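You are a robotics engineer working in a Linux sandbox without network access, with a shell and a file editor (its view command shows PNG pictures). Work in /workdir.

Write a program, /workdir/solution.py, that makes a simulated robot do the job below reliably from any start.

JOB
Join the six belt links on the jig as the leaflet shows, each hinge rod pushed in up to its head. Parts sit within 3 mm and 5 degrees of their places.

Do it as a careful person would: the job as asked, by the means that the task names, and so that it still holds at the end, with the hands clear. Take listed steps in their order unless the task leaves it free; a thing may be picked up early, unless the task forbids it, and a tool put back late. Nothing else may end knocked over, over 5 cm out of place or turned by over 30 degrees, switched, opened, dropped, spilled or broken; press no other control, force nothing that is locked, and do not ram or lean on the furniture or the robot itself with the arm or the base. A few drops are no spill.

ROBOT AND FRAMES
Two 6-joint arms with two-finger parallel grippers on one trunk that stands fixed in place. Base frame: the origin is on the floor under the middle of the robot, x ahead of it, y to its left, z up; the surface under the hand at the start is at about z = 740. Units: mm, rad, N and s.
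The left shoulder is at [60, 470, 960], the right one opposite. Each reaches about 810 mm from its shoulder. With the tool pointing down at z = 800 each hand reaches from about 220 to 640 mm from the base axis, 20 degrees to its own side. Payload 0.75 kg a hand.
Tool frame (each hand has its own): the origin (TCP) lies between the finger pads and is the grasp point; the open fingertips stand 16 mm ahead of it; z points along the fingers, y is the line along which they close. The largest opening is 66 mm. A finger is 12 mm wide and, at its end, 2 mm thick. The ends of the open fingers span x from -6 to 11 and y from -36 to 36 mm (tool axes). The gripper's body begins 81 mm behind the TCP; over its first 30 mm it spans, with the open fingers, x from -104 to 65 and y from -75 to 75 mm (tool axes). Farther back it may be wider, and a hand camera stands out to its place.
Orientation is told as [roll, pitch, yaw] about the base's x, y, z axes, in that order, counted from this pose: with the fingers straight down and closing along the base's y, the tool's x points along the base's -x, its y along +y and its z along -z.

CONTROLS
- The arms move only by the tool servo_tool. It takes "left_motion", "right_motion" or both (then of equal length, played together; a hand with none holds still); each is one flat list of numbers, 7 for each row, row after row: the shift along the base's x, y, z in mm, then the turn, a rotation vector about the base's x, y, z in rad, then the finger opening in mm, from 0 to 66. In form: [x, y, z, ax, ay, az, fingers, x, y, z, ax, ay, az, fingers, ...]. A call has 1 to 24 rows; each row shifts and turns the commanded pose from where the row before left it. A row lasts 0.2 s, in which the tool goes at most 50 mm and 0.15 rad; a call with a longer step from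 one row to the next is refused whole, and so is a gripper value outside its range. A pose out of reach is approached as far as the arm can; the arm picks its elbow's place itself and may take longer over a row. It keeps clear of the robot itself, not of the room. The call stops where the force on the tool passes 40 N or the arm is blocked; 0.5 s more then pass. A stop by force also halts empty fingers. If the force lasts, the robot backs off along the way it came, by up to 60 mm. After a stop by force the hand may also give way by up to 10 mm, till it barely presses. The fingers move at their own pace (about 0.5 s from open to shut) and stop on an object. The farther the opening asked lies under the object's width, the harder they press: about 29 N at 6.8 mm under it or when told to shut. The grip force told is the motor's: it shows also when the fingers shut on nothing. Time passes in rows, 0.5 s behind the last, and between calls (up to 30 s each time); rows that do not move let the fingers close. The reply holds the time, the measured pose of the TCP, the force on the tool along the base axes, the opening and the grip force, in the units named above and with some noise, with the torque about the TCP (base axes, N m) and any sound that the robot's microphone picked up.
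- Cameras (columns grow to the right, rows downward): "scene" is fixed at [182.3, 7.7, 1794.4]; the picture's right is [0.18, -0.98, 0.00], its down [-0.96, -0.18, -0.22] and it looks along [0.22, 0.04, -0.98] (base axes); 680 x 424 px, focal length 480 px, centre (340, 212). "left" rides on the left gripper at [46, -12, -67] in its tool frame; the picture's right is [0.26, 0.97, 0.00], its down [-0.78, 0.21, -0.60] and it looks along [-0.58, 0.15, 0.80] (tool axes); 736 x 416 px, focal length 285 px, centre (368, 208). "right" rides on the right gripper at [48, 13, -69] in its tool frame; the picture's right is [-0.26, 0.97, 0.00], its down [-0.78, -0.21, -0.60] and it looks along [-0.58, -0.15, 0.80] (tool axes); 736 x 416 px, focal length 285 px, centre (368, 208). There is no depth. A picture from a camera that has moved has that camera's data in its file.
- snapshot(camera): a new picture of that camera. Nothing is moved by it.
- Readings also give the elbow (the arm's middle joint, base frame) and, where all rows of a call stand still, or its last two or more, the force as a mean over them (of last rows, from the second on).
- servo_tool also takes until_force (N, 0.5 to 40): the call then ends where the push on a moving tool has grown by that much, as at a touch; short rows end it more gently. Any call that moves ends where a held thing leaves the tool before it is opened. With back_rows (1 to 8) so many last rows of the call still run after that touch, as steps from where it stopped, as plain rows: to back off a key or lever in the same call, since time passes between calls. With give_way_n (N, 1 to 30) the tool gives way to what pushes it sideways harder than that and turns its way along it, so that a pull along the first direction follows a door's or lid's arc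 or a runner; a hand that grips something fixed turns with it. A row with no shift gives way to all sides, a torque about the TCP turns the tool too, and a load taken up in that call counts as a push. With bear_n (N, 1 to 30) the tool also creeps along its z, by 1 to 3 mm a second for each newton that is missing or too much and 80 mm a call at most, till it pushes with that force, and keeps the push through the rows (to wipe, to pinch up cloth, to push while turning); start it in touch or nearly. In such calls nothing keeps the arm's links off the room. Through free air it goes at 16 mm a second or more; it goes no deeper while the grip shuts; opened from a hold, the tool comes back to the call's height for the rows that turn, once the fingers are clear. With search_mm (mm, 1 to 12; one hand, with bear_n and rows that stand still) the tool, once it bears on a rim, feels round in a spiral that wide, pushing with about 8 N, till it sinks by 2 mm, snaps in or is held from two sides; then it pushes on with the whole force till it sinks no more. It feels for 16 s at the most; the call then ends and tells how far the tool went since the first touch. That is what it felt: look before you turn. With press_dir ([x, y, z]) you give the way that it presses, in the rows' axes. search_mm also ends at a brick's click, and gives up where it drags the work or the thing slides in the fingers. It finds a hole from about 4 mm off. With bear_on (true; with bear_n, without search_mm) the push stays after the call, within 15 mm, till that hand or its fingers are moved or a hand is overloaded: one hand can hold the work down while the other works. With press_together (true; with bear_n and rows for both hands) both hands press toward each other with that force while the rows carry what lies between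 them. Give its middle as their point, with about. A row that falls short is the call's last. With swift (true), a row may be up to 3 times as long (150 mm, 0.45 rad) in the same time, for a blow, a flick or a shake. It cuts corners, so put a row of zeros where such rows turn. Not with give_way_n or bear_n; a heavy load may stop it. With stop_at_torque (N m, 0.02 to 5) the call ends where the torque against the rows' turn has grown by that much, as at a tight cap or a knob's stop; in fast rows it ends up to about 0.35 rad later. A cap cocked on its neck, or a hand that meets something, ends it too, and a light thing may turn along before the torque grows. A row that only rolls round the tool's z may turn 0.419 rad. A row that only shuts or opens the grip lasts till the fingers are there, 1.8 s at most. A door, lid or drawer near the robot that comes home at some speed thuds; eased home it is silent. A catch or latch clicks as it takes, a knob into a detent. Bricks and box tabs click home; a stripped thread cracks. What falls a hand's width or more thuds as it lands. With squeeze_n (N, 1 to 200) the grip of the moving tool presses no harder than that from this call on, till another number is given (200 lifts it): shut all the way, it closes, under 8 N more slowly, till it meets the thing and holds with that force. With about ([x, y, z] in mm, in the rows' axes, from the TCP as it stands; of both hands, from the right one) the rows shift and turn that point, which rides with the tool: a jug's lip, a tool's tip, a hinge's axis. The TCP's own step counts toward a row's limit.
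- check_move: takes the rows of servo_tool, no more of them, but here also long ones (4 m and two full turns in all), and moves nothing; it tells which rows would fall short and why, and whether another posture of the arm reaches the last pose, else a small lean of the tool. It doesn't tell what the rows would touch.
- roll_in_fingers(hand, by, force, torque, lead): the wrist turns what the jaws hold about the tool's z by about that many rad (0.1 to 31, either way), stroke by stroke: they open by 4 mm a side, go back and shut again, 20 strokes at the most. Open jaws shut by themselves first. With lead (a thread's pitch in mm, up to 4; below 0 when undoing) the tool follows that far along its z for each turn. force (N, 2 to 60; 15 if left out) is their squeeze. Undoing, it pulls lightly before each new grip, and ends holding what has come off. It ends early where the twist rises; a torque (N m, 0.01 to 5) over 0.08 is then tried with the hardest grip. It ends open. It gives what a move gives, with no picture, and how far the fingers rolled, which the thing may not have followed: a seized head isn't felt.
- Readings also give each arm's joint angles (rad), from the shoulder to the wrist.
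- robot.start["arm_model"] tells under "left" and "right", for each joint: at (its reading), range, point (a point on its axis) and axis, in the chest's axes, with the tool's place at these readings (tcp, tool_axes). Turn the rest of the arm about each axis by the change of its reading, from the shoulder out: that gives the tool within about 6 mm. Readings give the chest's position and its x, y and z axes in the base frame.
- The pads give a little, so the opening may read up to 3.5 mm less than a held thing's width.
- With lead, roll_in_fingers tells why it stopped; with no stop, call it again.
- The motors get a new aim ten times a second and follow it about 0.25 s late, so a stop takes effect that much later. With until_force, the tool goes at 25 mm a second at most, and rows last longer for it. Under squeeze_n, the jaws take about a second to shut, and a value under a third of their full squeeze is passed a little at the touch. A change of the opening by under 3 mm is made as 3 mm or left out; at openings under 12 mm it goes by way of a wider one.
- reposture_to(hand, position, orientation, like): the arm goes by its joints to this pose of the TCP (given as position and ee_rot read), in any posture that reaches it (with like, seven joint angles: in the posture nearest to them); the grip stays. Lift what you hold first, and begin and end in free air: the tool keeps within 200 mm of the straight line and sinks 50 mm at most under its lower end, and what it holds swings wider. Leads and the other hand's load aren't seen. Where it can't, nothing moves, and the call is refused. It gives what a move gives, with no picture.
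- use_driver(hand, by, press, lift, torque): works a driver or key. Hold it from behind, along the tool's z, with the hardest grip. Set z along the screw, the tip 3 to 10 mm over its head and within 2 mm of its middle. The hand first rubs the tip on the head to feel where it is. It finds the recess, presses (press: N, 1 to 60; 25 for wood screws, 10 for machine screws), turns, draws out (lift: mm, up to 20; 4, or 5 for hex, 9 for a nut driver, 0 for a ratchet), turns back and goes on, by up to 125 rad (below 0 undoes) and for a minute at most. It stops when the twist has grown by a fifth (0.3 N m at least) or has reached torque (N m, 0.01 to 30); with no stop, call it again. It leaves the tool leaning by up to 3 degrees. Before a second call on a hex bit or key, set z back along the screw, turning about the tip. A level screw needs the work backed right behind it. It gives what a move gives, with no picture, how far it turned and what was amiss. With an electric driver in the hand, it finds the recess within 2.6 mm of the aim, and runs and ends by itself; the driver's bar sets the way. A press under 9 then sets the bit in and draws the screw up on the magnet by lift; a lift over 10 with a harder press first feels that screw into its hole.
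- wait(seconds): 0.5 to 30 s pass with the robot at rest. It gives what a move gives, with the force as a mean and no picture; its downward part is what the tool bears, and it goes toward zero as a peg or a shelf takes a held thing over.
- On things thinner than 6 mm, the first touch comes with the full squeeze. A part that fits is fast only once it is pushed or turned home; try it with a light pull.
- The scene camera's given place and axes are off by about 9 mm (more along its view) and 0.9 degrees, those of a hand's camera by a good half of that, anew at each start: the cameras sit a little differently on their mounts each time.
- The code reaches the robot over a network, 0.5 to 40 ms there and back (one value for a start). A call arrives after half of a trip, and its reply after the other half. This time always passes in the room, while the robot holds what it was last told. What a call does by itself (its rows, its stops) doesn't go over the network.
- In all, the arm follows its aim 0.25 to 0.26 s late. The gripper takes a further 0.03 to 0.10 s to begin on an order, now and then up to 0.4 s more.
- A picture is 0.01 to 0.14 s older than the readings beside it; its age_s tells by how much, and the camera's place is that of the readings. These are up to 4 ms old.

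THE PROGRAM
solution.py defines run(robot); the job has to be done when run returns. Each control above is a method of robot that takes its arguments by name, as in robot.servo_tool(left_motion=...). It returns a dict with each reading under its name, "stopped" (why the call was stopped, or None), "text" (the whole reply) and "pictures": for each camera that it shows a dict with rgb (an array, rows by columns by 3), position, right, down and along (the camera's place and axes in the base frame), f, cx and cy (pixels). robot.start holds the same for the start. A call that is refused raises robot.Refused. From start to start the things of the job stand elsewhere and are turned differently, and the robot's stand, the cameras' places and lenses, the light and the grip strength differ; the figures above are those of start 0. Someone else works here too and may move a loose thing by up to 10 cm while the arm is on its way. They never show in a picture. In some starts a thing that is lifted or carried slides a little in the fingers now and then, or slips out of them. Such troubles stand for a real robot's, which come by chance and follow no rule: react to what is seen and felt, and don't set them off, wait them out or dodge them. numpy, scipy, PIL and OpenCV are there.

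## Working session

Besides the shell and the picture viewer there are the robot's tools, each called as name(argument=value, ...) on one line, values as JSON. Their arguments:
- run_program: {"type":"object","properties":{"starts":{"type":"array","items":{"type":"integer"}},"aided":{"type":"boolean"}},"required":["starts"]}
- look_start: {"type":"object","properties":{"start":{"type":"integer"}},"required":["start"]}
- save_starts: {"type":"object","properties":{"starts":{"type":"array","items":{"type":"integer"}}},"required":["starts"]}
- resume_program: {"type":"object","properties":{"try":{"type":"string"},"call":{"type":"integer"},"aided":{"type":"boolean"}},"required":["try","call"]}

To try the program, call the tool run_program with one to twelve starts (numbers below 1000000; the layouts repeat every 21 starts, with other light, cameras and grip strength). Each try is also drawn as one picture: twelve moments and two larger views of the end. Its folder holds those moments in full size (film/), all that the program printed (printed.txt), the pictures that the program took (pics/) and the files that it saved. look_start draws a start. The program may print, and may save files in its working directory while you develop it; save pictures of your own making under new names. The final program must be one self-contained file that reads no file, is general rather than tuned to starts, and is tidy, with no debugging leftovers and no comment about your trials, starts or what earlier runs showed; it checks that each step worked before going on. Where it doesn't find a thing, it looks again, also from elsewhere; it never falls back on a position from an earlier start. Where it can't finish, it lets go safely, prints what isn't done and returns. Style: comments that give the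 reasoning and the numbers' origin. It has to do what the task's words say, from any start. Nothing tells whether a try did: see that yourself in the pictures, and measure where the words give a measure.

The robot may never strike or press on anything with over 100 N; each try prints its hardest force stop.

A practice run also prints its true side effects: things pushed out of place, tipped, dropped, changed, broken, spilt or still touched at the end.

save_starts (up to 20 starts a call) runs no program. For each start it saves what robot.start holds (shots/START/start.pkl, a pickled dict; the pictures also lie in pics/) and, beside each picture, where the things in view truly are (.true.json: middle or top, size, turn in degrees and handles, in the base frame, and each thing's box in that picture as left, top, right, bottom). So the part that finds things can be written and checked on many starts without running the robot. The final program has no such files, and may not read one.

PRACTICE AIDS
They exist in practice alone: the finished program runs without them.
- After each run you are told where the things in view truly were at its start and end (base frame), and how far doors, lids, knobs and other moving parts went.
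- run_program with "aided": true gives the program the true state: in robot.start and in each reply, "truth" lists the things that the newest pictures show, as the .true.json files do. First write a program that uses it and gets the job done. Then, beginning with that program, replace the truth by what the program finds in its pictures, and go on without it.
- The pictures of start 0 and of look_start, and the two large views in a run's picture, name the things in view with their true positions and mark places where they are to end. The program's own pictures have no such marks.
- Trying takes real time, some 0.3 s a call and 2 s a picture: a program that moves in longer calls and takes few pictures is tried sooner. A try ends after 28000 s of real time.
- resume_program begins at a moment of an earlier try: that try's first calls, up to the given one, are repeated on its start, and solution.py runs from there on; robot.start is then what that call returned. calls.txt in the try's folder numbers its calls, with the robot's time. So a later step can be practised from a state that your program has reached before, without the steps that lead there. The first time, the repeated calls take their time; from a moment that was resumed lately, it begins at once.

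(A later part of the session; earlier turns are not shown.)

```bash
cd /workdir; cat src/50_arm.py
```

```text
# ---------------------------------------------------------------- arms

# Lengths and joint ranges as robot.start["arm_model"] gives them. The joints are counted as
# waist, shoulder, elbow, forearm roll, wrist bend, wrist roll. The wrist is kept bent by
# 0.2 rad at least: when it is straight, its two roll joints swing wildly.
UPPER, KINK, FOREARM, HAND = np.hypot(300, 60), np.arctan2(60, 300), 300.0, 199.7
LOWEST = np.array([-3.05, -1.81, 0.04, -3.05, 0.2, -3.05])
HIGHEST = np.array([3.05, 1.22, 3.10, 3.05, 2.19, 3.05])
STRETCH = UPPER + FOREARM - 2.5         # the wrist's farthest, with the elbow still a bit bent
DOWN = np.diag([-1.0, 1.0, -1.0])       # the tool's axes at roll, pitch and yaw 0
OPEN = 66.0
# By how much a moving joint trails its aim for friction: three quarters of what was measured,
# so that making up for it never overshoots.
FRICTION = np.array([0.003, 0.011, 0.005, 0.004, 0.004, 0.004])


def leaning(direction, lean):
    """Tool axes that close across a direction, with the wrist leaning back from it."""
    return rot("z", direction) @ rot("y", -lean) @ DOWN


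def facing(T):
    """The direction across which a tool closes, as leaning() takes it."""
    return heading(T) - np.pi / 2


def forward(shoulder, q):
    """The poses of the forearm (at the elbow) and of the tool for these joint angles."""
    upper = rot("z", q[0]) @ rot("y", q[1] + KINK)
    fore = pose(shoulder + UPPER * upper[:, 2], rot("z", q[0]) @ rot("y", q[1] + q[2]))
    wrist = pose((0, 0, FOREARM), rot("z", q[3]) @ rot("y", q[4]) @ rot("z", q[5]))
    return fore, fore @ wrist @ pose((0, 0, HAND))


def inverse(shoulder, T):
    """Joint angles, elbow up, and the wrist's distance, for one tool pose or an array of them."""
    w = T[..., :3, 3] - HAND * T[..., :3, 2] - shoulder
    distance = np.linalg.norm(w, axis=-1)
    cosine = (distance ** 2 - UPPER ** 2 - FOREARM ** 2) / (2 * UPPER * FOREARM)
    bend = np.arccos(np.clip(cosine, -1, 1))
    waist = np.arctan2(w[..., 1], w[..., 0])
    tilt = (np.arctan2(np.hypot(w[..., 0], w[..., 1]), w[..., 2])
            - np.arctan2(FOREARM * np.sin(bend), UPPER + FOREARM * np.cos(bend)))
    fore = Rotation.from_euler("ZY", np.c_[np.ravel(waist), np.ravel(tilt + bend)]).inv()
    M = fore.as_matrix().reshape(np.shape(waist) + (3, 3)) @ T[..., :3, :3]
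    return np.stack([waist, tilt - KINK, bend + KINK, np.arctan2(M[..., 1, 2], M[..., 0, 2]),
                     np.arccos(np.clip(M[..., 2, 2], -1, 1)),
                     np.arctan2(M[..., 2, 1], -M[..., 2, 0])], axis=-1), distance


class Arm:
    """One arm, moved by the true poses of its tool, in the frame of the scene camera's map.

    The true pose differs from the readings by an offset in each joint and by the map's shift;
    both are learnt from pictures of the jig. What that leaves over at the latest picture is
    kept as a local correction.
    """

    def __init__(self, robot, hand):
        self.robot, self.hand = robot, hand
        self.side = 1 if hand == "left" else -1
        self.shoulder = (np.array(robot.start["chest position"])
                         + robot.start["arm_model"][hand]["point"][1])
        self.offsets, self.shift, self.local = np.zeros(6), np.zeros(3), np.zeros(6)
        self.sightings = []
        self.take(robot.start)
        self.aim, self.width = self.read, OPEN      # as last told
        self.goal = self.angles                     # where the joints are meant to be
        self.way = np.zeros(6)                      # -1 to 1: how each joint moved last
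        self.lag = np.zeros(6)                      # how far the aim must lead, beyond friction
        self.mount = None                           # the camera, in the tool's frame
        self.load = None                            # the held Thing, posed in the tool's frame

    def take(self, reply):
        turn = Rotation.from_euler("xyz", reply[self.hand + "_ee_rot"]).as_matrix()
        self.read = pose(reply[self.hand + "_position"], turn @ DOWN)
        self.angles = inverse(self.shoulder, self.read)[0]
        self.opening = reply[self.hand + "_width"]
        self.force = np.array(reply[self.hand + "_wrist_force"])

    def true_pose(self, angles):
        T = shifted(forward(self.shoulder, angles + self.offsets)[1], self.shift)
        return nudged(T, self.local)

    @property
    def tool(self):
        return self.true_pose(self.angles)

    def solve(self, T):
        """Motor angles and the wrist's distance for true tool poses."""
        T = np.array(T)
        T[..., :3, 3] -= self.shift + self.local[:3]
        T[..., :3, :3] = Rotation.from_rotvec(-self.local[3:]).as_matrix() @ T[..., :3, :3]
        q, distance = inverse(self.shoulder, T)
        return q - self.offsets, distance

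    def strain(self, T, spare=1.0):
        """How awkward poses are: 0 if easy, infinite if too near the end of the arm's range."""
        q, distance = self.solve(T)
        within = ((q > LOWEST + 0.1 * spare) & (q < HIGHEST - 0.1 * spare)).all(-1)
        cost = np.maximum(distance - 560, 0) / 20 + 5 * np.maximum(0.5 - q[..., 4], 0)
        return np.where(within & (distance < STRETCH - 6 * spare), cost, np.inf)

    def raised(self, T, by):
        """The pose so much higher, and drawn in if the arm would be too short for that."""
        if by <= 0:
            return T
        T = shifted(T, by * UP)
        q, distance = self.solve(T)
        return shifted(T, -max(distance - STRETCH + 6, 0) * rot("z", q[0])[:, 0])

    def aimed(self, target, direction, lean, distance):
        """The tool's pose at which its camera has a point in view from so far off."""
        R = leaning(direction, lean)
        # 0.38 rad off the tool's z, the camera looks just under its own fingertips.
        eye = target - distance * R @ rot("y", -0.38)[:, 2]
        return pose(eye - R @ self.mount[:3, 3], R)

    def stand(self, turn, reach, height):
        """An upright pose so far out from and over the shoulder, turned toward the arm's side."""
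        R = leaning(self.side * turn, 0)
        return pose(self.shoulder + self.shift - reach * R[:, 0] + height * UP, R)

    def gaps(self, T, eye, points):
        """How far the lines of sight to these points would pass the arm's middle line."""
        fore = forward(self.shoulder, self.solve(T)[0])[0]
        joints = np.array([self.shoulder, *apply(fore, [(0, 0, 0), (0, 0, FOREARM)]), T[:3, 3]])
        line = np.linspace(joints[:-1], joints[1:], 10).reshape(-1, 3) - eye
        rays = (points - eye) / np.linalg.norm(points - eye, axis=-1, keepdims=True)
        return np.sqrt(np.abs((line ** 2).sum(1) - np.maximum(rays @ line.T, 0) ** 2).min(-1))

    def correct(self, true):
        """Takes the tool to be at this pose now."""
        self.local = np.zeros(6)
        self.local = step(self.tool, true)

    def learn(self, true):
        """Fits the joint offsets and the map's shift to all poses seen at the jig so far."""
        if all(np.abs(self.angles - q).max() > 0.08 for q, _ in self.sightings):
            self.sightings.append((self.angles, true))
        # Expected sizes of the nine unknowns, and of what they leave unexplained (mm, rad).
        sizes = np.array([0.012, 0.012, 0.012, 0.035, 0.035, 0.035, 25, 25, 8])
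        noise = np.array([1.5, 1.5, 1.5, 0.007, 0.007, 0.007])

        def misfit(x):
            misses = [step(shifted(forward(self.shoulder, q + x[:6])[1], x[6:]), T) / noise
                      for q, T in self.sightings]
            return np.concatenate(misses + [x / sizes])

        x = least_squares(misfit, np.r_[self.offsets, self.shift], x_scale=sizes).x
        self.offsets, self.shift = x[:6], x[6:]
        self.correct(true)

    def move(self, path, pace=30.0, width=None, **options):
        """Goes through true poses at so many mm a row; returns why it stopped, or None."""
        self.width = self.width if width is None else width
        rows, last = [], self.true_pose(self.goal)
        for T in path:
            way = step(last, T)
            for point in between(last, T, int(max(norm(way[:3]) / pace, norm(way[3:]) / 0.11)) + 1):
                if np.isinf(self.strain(point, spare=0)):
                    raise Mishap(f"the {self.hand} arm can't reach")
                rows.append(self.solve(point)[0])
            last = T
        return self.play(rows, **options)

    def play(self, goals, **options):
        rows = []
        for q in goals:
            self.way = np.clip(self.way + (q - self.goal) / 0.002, -1, 1)
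            aim = q + self.lag + FRICTION * self.way
            aim[2] = max(aim[2], KINK + 0.1)        # the elbow is never told to lock straight
            aim = forward(self.shoulder, np.clip(aim, LOWEST - (0, 0, 0, 0, 0.1, 0), HIGHEST))[1]
            way = step(self.aim, aim)
            count = int(max(norm(way[:3]) / 49, norm(way[3:]) / 0.148)) + 1     # a row's limits
            rows += [[*(way / count), self.width]] * count
            self.aim, self.goal = aim, q
        for k in range(0, len(rows), 24):
            motion = {self.hand + "_motion": np.ravel(rows[k:k + 24]).tolist()}
            reply = self.robot.servo_tool(**motion, **options)
            self.take(reply)
            stopped = reply["stopped"] or ("out of reach" in reply["text"] and "out of reach")
            if stopped:
                # The rows left undone aren't told, so the aim is taken to be at the hand.
                self.aim, self.goal = self.read, self.angles
                self.way, self.lag = np.zeros(6), np.zeros(6)
                return stopped
        return None

    def go(self, path, pace=30.0, width=None):
        """A move that is meant to touch nothing."""
        stopped = self.move(path, pace, width)
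        if stopped:
            raise Mishap(f"the {self.hand} arm stopped: {stopped}")

    def pause(self, seconds=0.5):
        self.take(self.robot.wait(seconds=seconds))

    def grip(self, width, rows=5):
        """Opens or shuts the fingers, which may be up to 1 s in starting and travelling."""
        self.width = width
        self.play([self.goal] * rows)

    def holds(self, thickness, play=1.5):
        """The pads give, so the opening may read 3.5 mm under the width of what is held."""
        return max(thickness - 3.5, 2) < self.opening < thickness + play

    def tip_height(self, T):
        """How far the fingers' lowest corner would be over the table at the pose T."""
        return apply(T, finger_skin(self.opening))[:, 2].min() - TABLE

    def allow_for_lag(self, share=1.0):
        self.lag += share * np.clip(self.goal - self.angles, -0.04, 0.04)

    def miss(self, T, point=(0, 0, 0)):
        """From where a point of the tool is to where it would be at the pose T."""
        return apply(T, point) - apply(self.tool, point)

    def creep(self, T, tolerance=3.0, stride=12.0):
        """Goes to T in short moves, each of which makes up for the miss of the one before."""
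        start = self.true_pose(self.goal)
        stages = between(start, T, int(norm(step(start, T)[:3]) / stride) + 1)
        for k, stage in enumerate(stages + [T] * 3):
            if k >= len(stages) and norm(self.miss(T)) < tolerance:
                break
            self.allow_for_lag(0.7 if k else 0)
            self.go([stage], pace=8)

    def approach(self, T, way, tolerance, point=FINGER_TIP, run=24.0, tries=8):
        """Comes to T along a direction, and again, till a point of the tool is near that line.

        The joints stick, so small corrections at the goal do nothing or too much; but the
        same run-up ends at the same place within a millimetre, and so does what follows it.
        """
        for _ in range(tries):
            self.go([shifted(T, -run * way)] * 2 + between(shifted(T, -run * way), T, 6), pace=12)
            miss = self.miss(T, point)
            along, turn = miss @ way, step(self.tool, T)[3:]
            if norm(miss - along * way) < tolerance and abs(along) < 2.5 and norm(turn) < 0.02:
                return True
            self.allow_for_lag(1.0 if norm(miss) > 3 else 0.6)
        return False
```

```bash
cd /workdir; cat src/60_room.py
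```

```text
# ---------------------------------------------------------------- what stands where

SLOTS = [pose(((k - 2.5) * PITCH, 0, 0)) for k in range(6)]                     # on the jig
HINGES = [pose(((k - 2) * PITCH, -HALF_WIDTH + 0.5, HINGE_Z)) for k in range(5)]    # rods, home
FOREARM_SKIN = np.array([(x, y, z) for x in (-30, 30) for y in (-30, 30) for z in range(0, 331, 30)])


class Room:
    """The arms, what is known of the things on the table, and ways between them."""

    def __init__(self, robot):
        self.robot = robot
        self.arms = [Arm(robot, hand) for hand in HANDS]
        self.jig = self.table = None
        self.leaflet, self.rest = [], []
        self.loose = []                         # links and rods that are still to be used
        self.spotted = []                       # those of them that a hand's camera has found
        self.belt, self.hinged = [], {}         # links on the jig, and rods in them by hinge
        self.closed = set()                     # hinges whose rod was seen to be home
        self.lost = []                          # parts as they were last known, to be looked for
        self.ghosts = []                        # parts that a closer look showed not to be there
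        self.mishaps = 0

    def other(self, arm):
        return self.arms[arm is self.arms[0]]

    def things(self, *without):
        everything = ([self.jig] + self.leaflet + self.rest + self.loose + self.belt
                      + list(self.hinged.values()))
        return [t for t in everything if t is not None and t not in without]

    def lying_about(self, *shapes):
        return [thing for thing in self.loose if thing.shape in shapes]

    def lacks(self, shape):
        """Whether fewer loose parts of a shape are known than the job still needs."""
        needed = (len(HINGES) - len(self.hinged) if shape is ROD
                  else BELT[len(self.belt):].count(shape.colour))
        return len(self.lying_about(shape)) < needed

    def forget(self, thing):
        self.loose = [t for t in self.loose if t is not thing]
        self.spotted = [t for t in self.spotted if t is not thing]

    def hand_parts(self, arm):
        load = [(arm.load.shape, arm.tool @ arm.load.T)] if arm.load else []
        return [(GRIPPER, arm.tool)] + fingers(arm.tool, arm.opening) + load

    def room_for(self, arm, T, width, things, load=None):
        """The clearance of a gripper at T, of its forearm and of what it holds."""
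        fore = shifted(forward(arm.shoulder, arm.solve(T)[0] + arm.offsets)[0], arm.shift)
        body = np.r_[apply(T, BODY_SKIN), apply(fore, FOREARM_SKIN)]
        tips = apply(T, finger_skin(width))
        if tips[:, 2].min() < TABLE:        # short of that, the fingers may graze the table
            return 0.0
        held = apply(T @ load.T, load.shape.skin) if load else np.zeros((0, 3))
        return min(body[:, 2].min() - TABLE,
                   clearance(np.r_[body, tips, held], [*things, (BEAM, pose(arm.shift))]))

    def inland(self, point):
        """How far a point lies inside the table's edges."""
        return self.table[cell_of(point)]

    # ------------------------------------------------------------ travelling

    def arc(self, arm, A, B, pull):
        """Poses from A to B that swing the wrist about the shoulder, drawn in on the way."""
        ends = []
        for T in (A, B):
            w = T[:3, 3] - HAND * T[:3, 2] - arm.shoulder - arm.shift
            waist = np.arctan2(w[1], w[0])
            ends.append([waist, np.hypot(w[0], w[1]), T[2, 3], wrap(facing(T) - waist)])
        a, b = np.array(ends)
        tilts = [pose(R=rot("z", -facing(T)) @ T[:3, :3]) for T in (A, B)]
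        length = max(abs(b[0] - a[0]) * 700, abs(b[1] - a[1]) + 2 * pull, abs(b[2] - a[2]),
                     abs(b[3] + b[0] - a[3] - a[0]) * 200, norm(step(*tilts)) * 200)
        count, path = int(length / 24) + 1, []
        for k, tilt in enumerate(between(*tilts, count), 1):
            waist, radius, z, turn = a + (b - a) * k / count
            radius -= pull * np.sqrt(abs(np.sin(np.pi * k / count)))
            R = rot("z", waist + turn) @ tilt[:3, :3]
            p = arm.shoulder + arm.shift + radius * rot("z", waist)[:, 0] + HAND * R[:, 2]
            path.append(pose((p[0], p[1], z), R))
        return path

    def route(self, arm, goal, width):
        """The lowest free way to goal, as a rise and a path; a thing that slips falls little."""
        start = arm.tool
        things = self.things() + self.hand_parts(self.other(arm))
        ends = [self.room_for(arm, T, width, things, arm.load) for T in (start, goal)]
        for margin in (18, 8, 3):
            for rise, pull in sorted(itertools.product((0, 20, 40, 70, 110, 160), (0, 40, 90, 150)),
                                     key=lambda c: c[0] + 0.5 * c[1]):
                z = min(start[2, 3], goal[2, 3]) + rise
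                A, B = (arm.raised(T, z - T[2, 3]) for T in (start, goal))
                path = self.arc(arm, A, B, pull) + between(B, goal, int(rise / 24) + 1)
                if np.isinf(arm.strain([A] + path, spare=0.2)).any():
                    continue
                if np.abs(np.diff(arm.solve([A] + path)[0], axis=0)).max() > 0.6:
                    continue        # a roll joint would have to go round the other way
                if arm.load and min(self.inland((T @ arm.load.T)[:3, 3]) for T in path) < min(
                        60, *(self.inland((T @ arm.load.T)[:3, 3]) - 10 for T in (start, goal))):
                    continue        # what slips must not fall off the table
                # Near its ends the way can't be freer than they are.
                if all(self.room_for(arm, T, width, things, arm.load) >= min(
                        [margin] + [room - 1 + norm(step(T, end)[:3]) / 5
                                    for room, end in zip(ends, (start, goal))]) for T in path):
                    return A, path
        return None

    def try_to_travel(self, arm, goal, width=None):
        """Takes a hand through free air, if there is a way; an empty one may stand up for it."""
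        width = arm.width if width is None else width
        for via in (False, True):
            if via and not arm.load:
                self.stand_up(arm)
            route = self.route(arm, goal, max(width, arm.width))
            if route:
                # Rising leaves the soft joints at their lowest, so what is learnt of their lag
                # here keeps the hand at or over its way.
                if route[0][2, 3] > arm.tool[2, 3] + 1:
                    arm.go([route[0]])
                    arm.allow_for_lag()
                arm.go(route[1], width=width)
                return True
        return False

    def travel(self, arm, goal, width=None):
        if not self.try_to_travel(arm, goal, width):
            raise Mishap(f"the {arm.hand} hand finds no free way")

    def stand_up(self, arm):
        """Brings a hand upright and high over the table, at an easy reach."""
        route = self.route(arm, arm.stand(arm.side * arm.angles[0], 380, 0), arm.width)
        if route:
            arm.go([route[0]] + route[1])

    def withdraw(self, arm):
        """Takes a hand that is among things a little way out, to where there is most room."""
        here, things = arm.tool, self.things()

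        def room(way):
            poses = [shifted(here, k * way) for k in (10, 25, 45)]
            if np.isinf(arm.strain(poses, spare=0.1)).any():
                return -np.inf
            return sum(self.room_for(arm, T, arm.opening, things, arm.load) for T in poses)

        if here[2, 3] < JIG_Z + 90:
            inward = -rot("z", arm.angles[0])[:, 0]
            ways = [UP, -here[:3, 2], (2 * UP + inward) / 2.2, (UP + 2 * inward) / 2.2]
            way = max(ways, key=lambda way: room(way) + 10 * way[2])
            if np.isfinite(room(way)):
                arm.move([shifted(here, 45 * way)], pace=8)

    def park(self, *arms):
        """Takes hands to the side, out of the scene camera's view; one may bar the other's way."""
        for arm in arms * 2:
            goal = arm.stand(1.2, 290, 40)
            if norm(arm.miss(goal)) > 60:
                self.try_to_travel(arm, goal)

    # ------------------------------------------------------------ looking

    def picture(self, camera):
        return self.robot.snapshot(camera=camera)["pictures"][camera]

    def view(self, arm, *without):
        """A new picture from a hand, with all known things but these as screens."""
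        arm.pause()
        screens = (fingers(arm.tool, arm.opening) + self.things(*without)
                   + [Thing(*part) for part in self.hand_parts(self.other(arm))[:3]])
        return View(self.picture(arm.hand), arm.tool @ arm.mount, screens)

    def overview(self):
        """The scene camera's view; what a parked arm hides is filled in with it elsewhere."""
        self.park(*self.arms)
        picture = self.picture("scene")
        view, rgb = View(picture), picture["rgb"].copy()
        eye = view.camera[:3, 3]
        for arm in self.arms:
            # An arm's links reach up to 50 mm from their middle line.
            shown, hidden = [arm.tool], arm.gaps(arm.tool, eye, TABLE_MIDDLE) < 50
            stands = [arm.stand(turn, reach, 60)
                      for turn in (0.6, 0, -0.5, -0.9) for reach in (260, 360, 460)]
            for _ in range(2):
                goal = min(stands, key=lambda T: (arm.gaps(T, eye, TABLE_MIDDLE[hidden]) < 50).sum())
                freed = hidden & (arm.gaps(goal, eye, TABLE_MIDDLE) >= 50)
                if freed.mean() > 0.01 and self.try_to_travel(arm, goal):
                    before, now = (np.max([arm.gaps(T, eye, view.rays()) for T in poses], axis=0)
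                                   for poses in (shown, [arm.tool]))
                    better = before < np.minimum(now, 130)
                    rgb[better] = self.picture("scene")["rgb"][better]
                    shown, hidden = shown + [arm.tool], hidden & ~freed
            self.park(arm)
        return View({**picture, "rgb": rgb})

    def calibrate(self, arm):
        """Finds the camera's place on the hand from the fingers, dark against the table."""
        for reach, turn in ((340, 0), (380, -0.5), (420, -0.3), (340, -0.8)):
            self.travel(arm, arm.stand(turn, reach, 40))
            arm.pause()
            picture = self.picture(arm.hand)
            view = View(picture, inv(arm.read) @ told_camera(picture))
            # The task's "good half" of 9 mm and 0.9 degrees, most of it along the view.
            fit = Fit([view], fingers(np.eye(4), arm.opening, FINGERS),
                      pose(FINGER_TIP, view.camera[:3, :3]), (3, 3, 8, 0.006, 0.006, 0.006), 3)
            if fit.score > 0.7:
                arm.mount = inv(fit.move) @ view.camera
                return
        raise Mishap(f"the {arm.hand} camera doesn't show its fingers")

    def sight_jig(self, arm, view=None, doubt=(4, 0.015)):
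        """Sets right where the hand is taken to be, by the jig and the links on it."""
        parts = [self.jig] + self.belt
        view = view or self.view(arm)
        view.screens = [part for part in view.screens if part not in parts]
        for wider in (1, 2.5):
            fit = Fit([view], parts, arm.tool, wider * np.repeat(doubt, 3),
                      search=4 if wider * doubt[0] > 2 else 0)
            seen = fit.score > 0.55 and fit.count > 40
            if seen:
                view.follow(inv(fit.move))
                (arm.learn if fit.count > 250 else arm.correct)(inv(fit.move) @ arm.tool)
                break
        view.screens += parts
        return seen

    def get_bearings(self, arm):
        """Looks at the jig from high up and from three sides, which ties the arm to the map."""
        seen = 0
        for turn, lean, height in ((-0.5, 0.3, 170), (0.3, 0.45, 130), (-1.1, 0.5, 110),
                                   (-0.7, 0.2, 220), (0, 0.4, 170), (-0.3, 0.6, 110)):
            direction = heading(self.jig.T) + arm.side * turn
            for aside in range(60, 400, 40):
                goal = pose(apply(self.jig.T, (-arm.side * aside, 0, height))
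                            - height * np.tan(lean + 0.3) * rot("z", direction)[:, 0],
                            leaning(direction, lean))
                if arm.strain(goal, spare=2) < 1.5 and self.room_for(
                        arm, goal, OPEN, self.things()) >= 40:
                    self.travel(arm, goal)
                    seen += self.sight_jig(arm, doubt=(6, 0.025) if seen else (18, 0.035))
                    break
            if seen == 3:
                return
        if not seen:
            raise Mishap(f"the {arm.hand} camera doesn't find the jig")

    def locate_jig(self, view):
        """If the scene camera's view doesn't show the jig, each hand looks from high up."""
        self.table = find_table(view)
        jig = find_jig(view, self.table)
        for arm, reach in itertools.product(self.arms, (380, 480)):
            if jig is None and self.try_to_travel(arm, arm.stand(-0.7, reach, 60)):
                view = self.view(arm)
                self.table = np.maximum(self.table, find_table(view))
                jig = find_jig(view, self.table)
                self.park(arm)
        if jig is None:
            raise Mishap("the jig isn't to be seen")
        self.jig = Thing(JIG, jig)

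    def in_rest(self, points):
        """Which points lie over the rods' rest."""
        return np.any([(np.abs((points[..., :2] - rest.T[:2, 3]) @ rest.T[:2, :2]) < (110, 45)).all(-1)
                       for rest in self.rest], axis=0)

    def resting(self, view, thing):
        """A part as it would be if it lay level, on the table or in the rest, where it shows."""
        def at(z):
            return view.at_height(thing.T[:3, 3], z)[:2]

        if thing.shape is not ROD:
            return Thing(thing.shape, flat(*at(TABLE), TABLE, heading(thing.T)))
        if self.in_rest(thing.middle):
            return Thing(ROD, flat(*at(ROD_Z), ROD_Z, heading(thing.T)))
        return Thing(ROD, lying(*at(TABLE + HEAD_RADIUS), heading(thing.T)))

    def note_obstacles(self, view):
        leaflet, rest = find_leaflet(view, self.jig.T), find_rest(view, self.table)
        self.leaflet = self.leaflet if leaflet is None else [Thing(LEAFLET, leaflet)]
        self.rest = self.rest if rest is None else [Thing(REST, rest)]

    def level_parts(self, view, shape, known):
        """Parts of one shape that lie level on the table or in the rest, the likeliest first."""
        if shape is not ROD:
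            return [Thing(shape, T) for T in find_links(view, shape, self.table, known)]
        rods = []
        for rest in self.rest:
            across = heading(rest.T) + np.add.outer((0, np.pi), np.radians(range(-15, 16, 3))).ravel()
            rods = find_rods(view, "orange", ROD_Z, across, self.in_rest(PLAN), known)
        # The rods in the rest all point the same way; the surest of them tells which.
        rods = [T if T[:3, 1] @ rods[0][:3, 1] > 0 else T @ END_FOR_END for T in rods]
        rods += [lying(*T[:2, 3], heading(T)) for T in find_rods(
            view, "thin orange", TABLE + 4, np.radians(range(0, 360, 4)), self.table > 0,
            known | covered(view, self.rest))]
        return [Thing(ROD, T) for T in rods]

    def survey(self):
        """Finds the loose things anew in the scene camera's picture."""
        view = self.overview()
        if self.jig is None:
            self.locate_jig(view)
        self.note_obstacles(view)
        view.screens = [self.jig] + self.belt
        known = covered(view, [self.jig] + self.leaflet + self.belt + list(self.hinged.values()))
        self.loose = list(self.spotted)
        for shape in filter(self.lacks, PARTS):
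            for thing in self.level_parts(view, shape, known):
                if self.lacks(shape) and not any(map(thing.is_at, self.spotted + self.ghosts)):
                    self.loose.append(thing)
```

```bash
cd /workdir; cat src/70_plan.py src/75_rodplan.py
```

```text
# ---------------------------------------------------------------- planning a link's moves

HALF_TURN = pose(R=rot("z", np.pi))
LEANS = np.radians([0, 10, 20, 28, 35, 41, 46])     # more would put the camera on the table
HOVER = 55.0                    # from here the hand's camera shows all of a link
OPENING = 22.0                  # fits between a link's knuckles, and between two ribs


class Hold:
    """How a tool grips a part: its pose in the part's frame, and the width gripped."""

    def __init__(self, tip, direction, lean, thickness, cost, roll=0.0, turn=0.0):
        R = leaning(direction, lean)
        # tip is where the fingertips' lower corner goes; their middle is 5 mm from it.
        self.T = pose(np.array(tip) + UP * 5 * np.sin(lean) - R @ FINGER_TIP, R)
        # A tool may come in rolled about its x or turned over the table; the part then tilts
        # or turns to it as the fingers shut.
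        self.before = (pose(tip, rot("z", turn)) @ inv(pose(tip)) @ self.T
                       @ pose((0, 0, 11), rot("x", roll)) @ pose((0, 0, -11)))
        self.square = not (roll or turn)
        self.thickness, self.cost = thickness, cost + abs(lean - 0.45)
        self.openings = (OPENING, thickness + 8) if self.square else (OPENING + 6,)


# The tips stay 4 mm over the body, or 17 mm under a tall rib's top; the rib's middle is best.
RIB_GRIP = {colour: max(BODY_Z + 4, top - 17) for colour, top in RIB_TOP.items()}
RIB_HOLDS = {colour: [Hold((0, y, z), np.pi / 2, lean, 4.4, abs(y - 5) / 30)
                      for lean in LEANS for y in (-26, -14, 0, 8, 17, 27)]
             for colour, z in RIB_GRIP.items()}
# For a far or hemmed-in link; it is only taken to another spot in these three ways.
TURNING_HOLDS = {colour: [Hold((0, y, z), np.pi / 2, lean, 4.4, 1.5 + 3 * abs(turn) + abs(y) / 30,
                               turn=turn)
                          for turn in (-0.5, -0.25, 0.25, 0.5) for y in (-24, 0, 24)
                          for lean in LEANS[1:-1]]
                 for colour, z in RIB_GRIP.items()}
KNUCKLE_HOLDS = [Hold((-27, y, 3), 0, lean, 12.2, 2 + abs(y) / 40)
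                 for lean in LEANS[:-1] for y in (35.4, 7.1, -21.2)]
TILTING_HOLDS = [Hold((0, y, RIB_TOP["white"] - 15), np.pi / 2, lean, 4.4,
                      2 + 4 * abs(roll) + abs(y) / 30, roll)
                 for roll in (-0.6, -0.5, -0.35, 0.35, 0.5, 0.6) for y in (-27, -15, 0, 15, 27)
                 for lean in (0.1, 0.4)]


# By the head, 3 mm behind its shoulder: deep, or with the fingertips 1 mm over the table.
# An upright hand meets the links' ribs before the rod is home, which costs a second move.
ROD_HOLDS = [Hold((0, -3 - 5 * np.cos(lean), z), np.pi / 2, lean, 2 * HEAD_RADIUS,
                  cost + 0.4 * (lean < 0.3))
             for lean in LEANS[:-1] for z, cost in ((-5 - 5 * np.sin(lean), 0), (-4.5, 0.5 + lean))]
# For a rod that has fallen so that its head can't be had; it is only taken to another spot.
SHAFT_HOLDS = [Hold((0, y, -3), direction, lean, 5.5, 3) for y in (15, 32, 50)
               for direction in (np.pi / 2, -np.pi / 2) for lean in (0, 0.35)]
# Shut fingers behind the head; leaning by over 20 degrees, they touch it with their very tips.
ROD_PUSHES = [Hold((0, -HEAD - 5 * np.cos(lean), -2 - 10 * np.sin(lean)), np.pi / 2, lean, 0, 0)
              for lean in LEANS[2:]]
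THREADED = 50.0                 # so far in, a rod lies in four knuckles and holds by itself


def holds_of(thing):
    colour = thing.shape.colour
    if thing.shape is ROD:
        return ROD_HOLDS + SHAFT_HOLDS
    return (RIB_HOLDS[colour] + TURNING_HOLDS[colour] + KNUCKLE_HOLDS
            + (TILTING_HOLDS if colour == "white" else []))


def tightness(room):
    """What it costs to have only so many mm of room; the hand is placed to about 2 mm."""
    return np.inf if room < 3 else max(12 - room, 0) / 3


class Pick:
    """A way to take a part: arm and hold, opening, way in, and the slide before the lift."""

    def __init__(self, arm, thing, tool, hold, cost):
        self.arm, self.thing, self.tool, self.hold, self.cost = arm, thing, tool, hold, cost
        self.width = self.way = self.slide = None


class Planner:
    """Chooses arms and holds. The arms are short, so many parts go by a free spot first."""

    def __init__(self, room):
        self.room = room
        self.failed = []        # tool poses of picks that went wrong

    def grudge(self, tool):
        return 2 * sum(norm(step(tool, T) / np.repeat((12, 0.1), 3)) < 1 for T in self.failed)

    def rough_picks(self, thing):
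        """Picks within reach, the cheapest first, not yet checked for room."""
        picks, holds = [], holds_of(thing)
        turns = [np.eye(4)] if thing.shape is ROD else [np.eye(4), HALF_TURN]
        for arm, turn in itertools.product(self.room.arms, turns):
            tools = thing.T @ turn @ np.array([hold.before for hold in holds])
            strains = np.maximum(arm.strain(tools), arm.strain(pose(UP * 25) @ tools))
            picks += [Pick(arm, thing, tool, hold, hold.cost + strain + self.grudge(tool))
                      for tool, hold, strain in zip(tools, holds, strains) if np.isfinite(strain)]
        return sorted(picks, key=lambda pick: pick.cost)

    def work_out(self, pick, things):
        """Finds a pick's opening, way in and way out; returns what its tightness costs."""
        arm, tool, best = pick.arm, pick.tool, -np.inf
        for width, way in itertools.product(pick.hold.openings, (-UP, tool[:3, 2])):
            if best >= 12 or np.isinf(arm.strain(shifted(tool, -HOVER * way), spare=0.5)):
                continue
            room = np.inf
            for back in (0, 12, 24, 40, HOVER):
                if room >= 3:
                    T = shifted(tool, -back * way)
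                    room = min(room, self.room.room_for(arm, T, width, things))
            if room > best + 1:
                best, pick.width, pick.way = room, width, way
        pick.slide = self.way_out(pick, things) if best >= 3 else None
        return np.inf if pick.slide is None else tightness(best) + norm(pick.slide) / 30

    def way_out(self, pick, things):
        """The shortest slide over the table after which the part can be lifted freely."""
        load = Thing(pick.thing.shape, inv(pick.hold.T))

        def room(T):
            return self.room.room_for(pick.arm, T, pick.hold.thickness, things, load)

        start = room(pick.tool)
        if start < 1 and not pick.hold.square:
            return None         # it has no room to come round
        slides = [length * rot("z", heading(self.room.jig.T) + k * np.pi / 4)[:, 0]
                  for length in (10, 20, 32, 46) for k in (0, 4, 1, 3, 5, 7, 2, 6)]
        for slide in [np.zeros(3)] + slides:
            out = shifted(pick.tool, slide + 3 * UP)
            rise = between(out, shifted(out, 60 * UP), 5)
            # A part that touches others only has to gain room as it rises.
            needs = np.full(5, 8) if slide.any() else np.minimum(start + 6 * np.arange(1, 6), 5)
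            if (np.isfinite(pick.arm.strain([out] + rise, spare=0.5)).all()
                    and all(room(T) > need for T, need in zip(rise, needs))
                    and all(room(T) > min(start, 4) - 1 for T in between(pick.tool, out, 3))):
                return slide
        return None

    def picks(self, thing, things=None, most=None):
        """Picks that fit and are nearly as good as the best, the cheapest first."""
        things = self.room.things(thing) if things is None else things
        found = []
        for pick in self.rough_picks(thing):
            if found and pick.cost > min(p.cost for p in found) + 3 or len(found) == most:
                break
            pick.cost += self.work_out(pick, things)
            if np.isfinite(pick.cost):
                found.append(pick)
        return sorted(found, key=lambda pick: pick.cost)

    def setting(self, arm, tool, things):
        """What it costs to bring the tool straight down to this pose and to open it there."""
        poses = [shifted(tool, UP * up) for up in (0, 20, HOVER)]
        cost = arm.strain(poses).max()
        for T in poses:
            if np.isfinite(cost):
                cost += tightness(self.room.room_for(arm, T, OPENING, things)) / 2
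        return cost

    def spots(self, things):
        """Places (x, y) on the table, well inside its edges and clear of all things."""
        grid = (slice(None, None, 12),) * 2
        points = PLAN[grid][self.room.table[grid] > 70]
        points = points[np.linalg.norm(points - self.room.jig.T[:2, 3], axis=1) < 450]
        return [p for p in points
                if clearance(np.array([(*p, TABLE + 10), (*p, TABLE + 40)]), things, 50) > 45]

    def places_for(self, arm):
        """Where a hand can set down what it holds, the easiest first."""
        things, held = self.room.things(), arm.tool @ arm.load.T
        turns = heading(held) + np.array((0, -0.5, 0.5, -1, 1))
        places = [lying(*p, a) if arm.load.shape is ROD else flat(*p, TABLE, a)
                  for p in self.spots(things) for a in turns]
        costs = [arm.strain(shifted(T @ inv(arm.load.T), 5 * UP)) + norm(step(held, T)[:2]) / 100
                 for T in places]
        found = []
        for k in np.argsort(costs):
            if len(found) < 3 and clearance(apply(places[k], arm.load.shape.skin), things) > 20:
                if self.setting(arm, shifted(places[k] @ inv(arm.load.T), 5 * UP), things) < 4:
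                    found.append(places[k])
        return found

    def by_a_spot(self, picks, goal, onward, things, places):
        """The best (cost, pick, place) from which a part can go on to goal in one move.

        onward lists (cost, arm, hold) for that move; places are the poses to choose from.
        """
        def serves(arm, hold):
            return len(places) and arm.tip_height(places[0] @ hold.T) > 0

        picks = [pick for pick in picks if serves(pick.arm, pick.hold)]
        onward = [way for way in onward if serves(*way[1:])]
        if not picks or not onward:
            return np.inf, None, None
        thing = picks[0].thing
        turned = np.array([places] if thing.shape is ROD else [places, places @ HALF_TURN])
        there = np.array([pick.cost + pick.arm.strain(places @ pick.hold.T) for pick in picks])
        back = np.array([cost + arm.strain(turned @ hold.T).min(0) for cost, arm, hold in onward])
        detour = sum(np.linalg.norm(places[:, :2, 3] - T[:2, 3], axis=1) for T in (thing.T, goal))
        least = there.min(0) + back.min(0) + detour / 150
        best = (np.inf, None, None)
        for k in np.argsort(least):
            if least[k] >= best[0] - 0.3:
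                break
            free = clearance(apply(places[k], thing.shape.skin), things)
            if free < 15:
                continue
            first, pick = min(((picks[j].cost + self.setting(
                picks[j].arm, places[k] @ picks[j].hold.T, things), picks[j])
                for j in np.argsort(there[:, k])[:3]), key=lambda f: f[0])
            second = min(onward[j][0] + self.setting(onward[j][1], T @ onward[j][2].T, things)
                         for j in np.argsort(back[:, k])[:3] for T in turned[:, k])
            cost = first + second + detour[k] / 150 + max(30 - free, 0) / 15
            best = (cost, pick, places[k]) if cost < best[0] else best
        return best

    def seated(self, slot):
        return Thing(LINKS[BELT[slot]], self.room.jig.T @ SLOTS[slot])

    def to_come(self, slot):
        """The links that will be set on the jig before this slot's."""
        return [self.seated(k) for k in range(len(self.room.belt), slot)]

    def link_move(self, link, slot, direct=True):
        """(cost, pick, place) of the best next move of a link; no place means its slot."""
        holds, seat = RIB_HOLDS[link.shape.colour], self.room.jig.T @ SLOTS[slot]
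        things = self.room.things(link) + self.to_come(slot)
        seats = [(hold.cost + self.setting(arm, seat @ hold.T, things), arm, hold)
                 for arm in self.room.arms for hold in holds]
        seats = [s for s in seats if np.isfinite(s[0])]
        picks = self.picks(link)
        moves = [(pick.cost + cost + norm(step(link.T, seat)[:2]) / 150, pick, None)
                 for pick in picks for cost, arm, hold in seats
                 if direct and arm is pick.arm and hold is pick.hold]
        # A second grasp is worth as much as a tight or a far-stretched first one.
        if picks and seats and min([m[0] for m in moves], default=np.inf) > 6:
            things = self.room.things(link) + self.to_come(len(BELT) - 1)
            places = np.array([flat(*p, TABLE, a) for p in self.spots(things)
                               for a in np.arange(16) * np.pi / 8])
            cost, pick, place = self.by_a_spot(picks, seat, seats, things, places)
            moves.append((cost + 3, pick, place))
        return min(moves, key=lambda m: m[0], default=(np.inf, None, None))

    def urgency(self, link):
        """How much a link should go before the others; 0 if it can wait.

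        One that lies askew may lie on another part or on the jig. One that lies near the jig
        may be hard to get once the belt has grown.
        """
        if link.askew:
            return 100.0
        if clearance(link.T[None, :3, 3], [self.room.jig], 150) >= 150:
            return 0.0
        last = max(k for k, colour in enumerate(BELT) if colour == link.shape.colour)
        fixed = self.room.things(*self.room.loose)
        now, then = (min([pick.cost for pick in self.picks(link, things, most=6)], default=10)
                     for things in (fixed, fixed + self.to_come(last)))
        return then if then > max(now + 0.5, 2.5) else 0.0

    def next_link_move(self):
        """(pick, place) of the next move: a link for the next slot, or one that can't wait."""
        room, slot = self.room, len(self.room.belt)
        links, wanted = room.lying_about(*LINKS.values()), room.lying_about(LINKS[BELT[slot]])

        def move(link):
            own = BELT.index(link.shape.colour, slot)
            return self.link_move(link, own, direct=own == slot)

        def in_the_way(link):
            return any(self.picks(other, room.things(other, link), most=1) for other in wanted)

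        urgent = {link: self.urgency(link) for link in links}
        groups = [[link] for link in sorted(filter(urgent.get, links), key=urgent.get)[::-1]]
        for group in groups + [wanted, filter(in_the_way, set(links) - set(wanted))]:
            cost, pick, place = min(map(move, group), key=lambda m: m[0], default=(np.inf,) * 3)
            if np.isfinite(cost):
                return pick, place
        return None, None

    # ------------------------------------------------------------ rods

    def runs(self, hinge, holds, backs, width, without):
        """(cost, arm, hold, home) of ways to move along a hinge, from and to so far out.

        A rod is round, so the tool may be rolled about it, toward its own shoulder.
        """
        things, found = self.room.things(*without), []
        for arm, hold, roll in itertools.product(self.room.arms, holds, (0, 0.25, 0.5, 0.7)):
            rolled = pose(R=rot("y", -arm.side * roll))
            home = self.room.jig.T @ HINGES[hinge] @ rolled
            poses = [home @ pose((0, -back, 0)) @ hold.T for back in backs]
            # The other hand will watch from its own side; if this camera looks at the rod from
            # that side too, the two views cross too flatly to place the point.
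            x, _, z = (rolled @ hold.T @ arm.mount)[:3, 3]
            alike = max(arm.side * np.arctan2(x, z) - 0.25, 0)
            cost = hold.cost + 1.5 * roll + 5 * alike + arm.strain(poses).max()
            if np.isfinite(cost):
                cost += tightness(min(self.room.room_for(arm, T, width, things) for T in poses))
                found.append((cost, arm, hold, home))
        return sorted((f for f in found if np.isfinite(f[0])), key=lambda f: f[0])

    def next_rod_move(self, hinge):
        """(pick, home, place) of the next move; a rod goes to a place if it needs another hold."""
        room = self.room
        picks = [pick for rod in room.lying_about(ROD) for pick in self.picks(rod)]
        picks = [pick for pick in picks if pick.thing.askew] or picks
        runs = self.runs(hinge, ROD_HOLDS, (SHAFT + 35, SHAFT - THREADED), OPENING,
                         [pick.thing for pick in picks if pick.thing.askew])
        moves = [(pick.cost + cost, pick, home, None) for pick in picks
                 for cost, arm, hold, home in runs if arm is pick.arm and hold is pick.hold]
        if picks and runs and min([m[0] for m in moves], default=np.inf) > 4:
            rod = min(picks, key=lambda pick: pick.cost).thing
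            things = room.things(rod)
            places = np.array([lying(*p, heading(room.jig.T) + a) @ pose((0, -30, 0))
                               for p in self.spots(things) for a in np.arange(-3, 4) * 0.4])
            cost, pick, place = self.by_a_spot([p for p in picks if p.thing is rod], runs[0][3],
                                               [run[:3] for run in runs], things, places)
            moves.append((cost + 1, pick, None, place))
        return min(moves, key=lambda m: m[0], default=(0, None, None, None))[1:]

    # ------------------------------------------------------------ looking

    def lookouts(self, arm, target, busy):
        """Poses from which a hand's camera sees a point past the parts busy, the best first."""
        found, things = [], self.room.things() + busy
        screens = [(shape, P) for shape, P in things if shape is not ROD]
        for turn, lean, distance in itertools.product((0.6, 0.9, 1.2, 1.5), (0.3, 0.5, 0.7),
                                                      (160, 190, 220, 260, 300)):
            T = arm.aimed(target, heading(self.room.jig.T) - arm.side * turn, lean, distance)
            eye = (T @ arm.mount)[:3, 3]
            cost = arm.strain(T, spare=1.5) / 2 + abs(turn - 1.1) + abs(lean - 0.6) + distance / 60
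            hidden = any(shape.hides(apply(inv(P), eye), apply(inv(P), [target]))[0]
                         for shape, P in screens)
            if np.isfinite(cost) and not hidden and self.room.room_for(arm, T, OPEN, things) > 30:
                found.append((cost, T))
        return [T for _, T in sorted(found, key=lambda f: f[0])]

    def overlooks(self, target):
        """(arm, pose) from which a camera looks down on a point, from various sides.

        The fingers stay 130 mm over the table, higher than a link that lies on top of the belt.
        """
        found = []
        for arm, turn in itertools.product(self.room.arms, (0, -0.8, 0.8)):
            way = target - arm.shoulder
            for lean, distance in itertools.product((0, 0.25, 0.5), (220, 250, 290, 340)):
                T = arm.aimed(target, np.arctan2(way[1], way[0]) + turn, lean, distance)
                if (arm.tip_height(T) > 130 and arm.strain(T, spare=1.5) < 2
                        and self.room.room_for(arm, T, OPEN, self.room.things()) > 30):
                    found.append((distance / 60 + lean + abs(turn), arm, T))
                    break
        return [choice[1:] for choice in sorted(found, key=lambda f: f[0])]
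```

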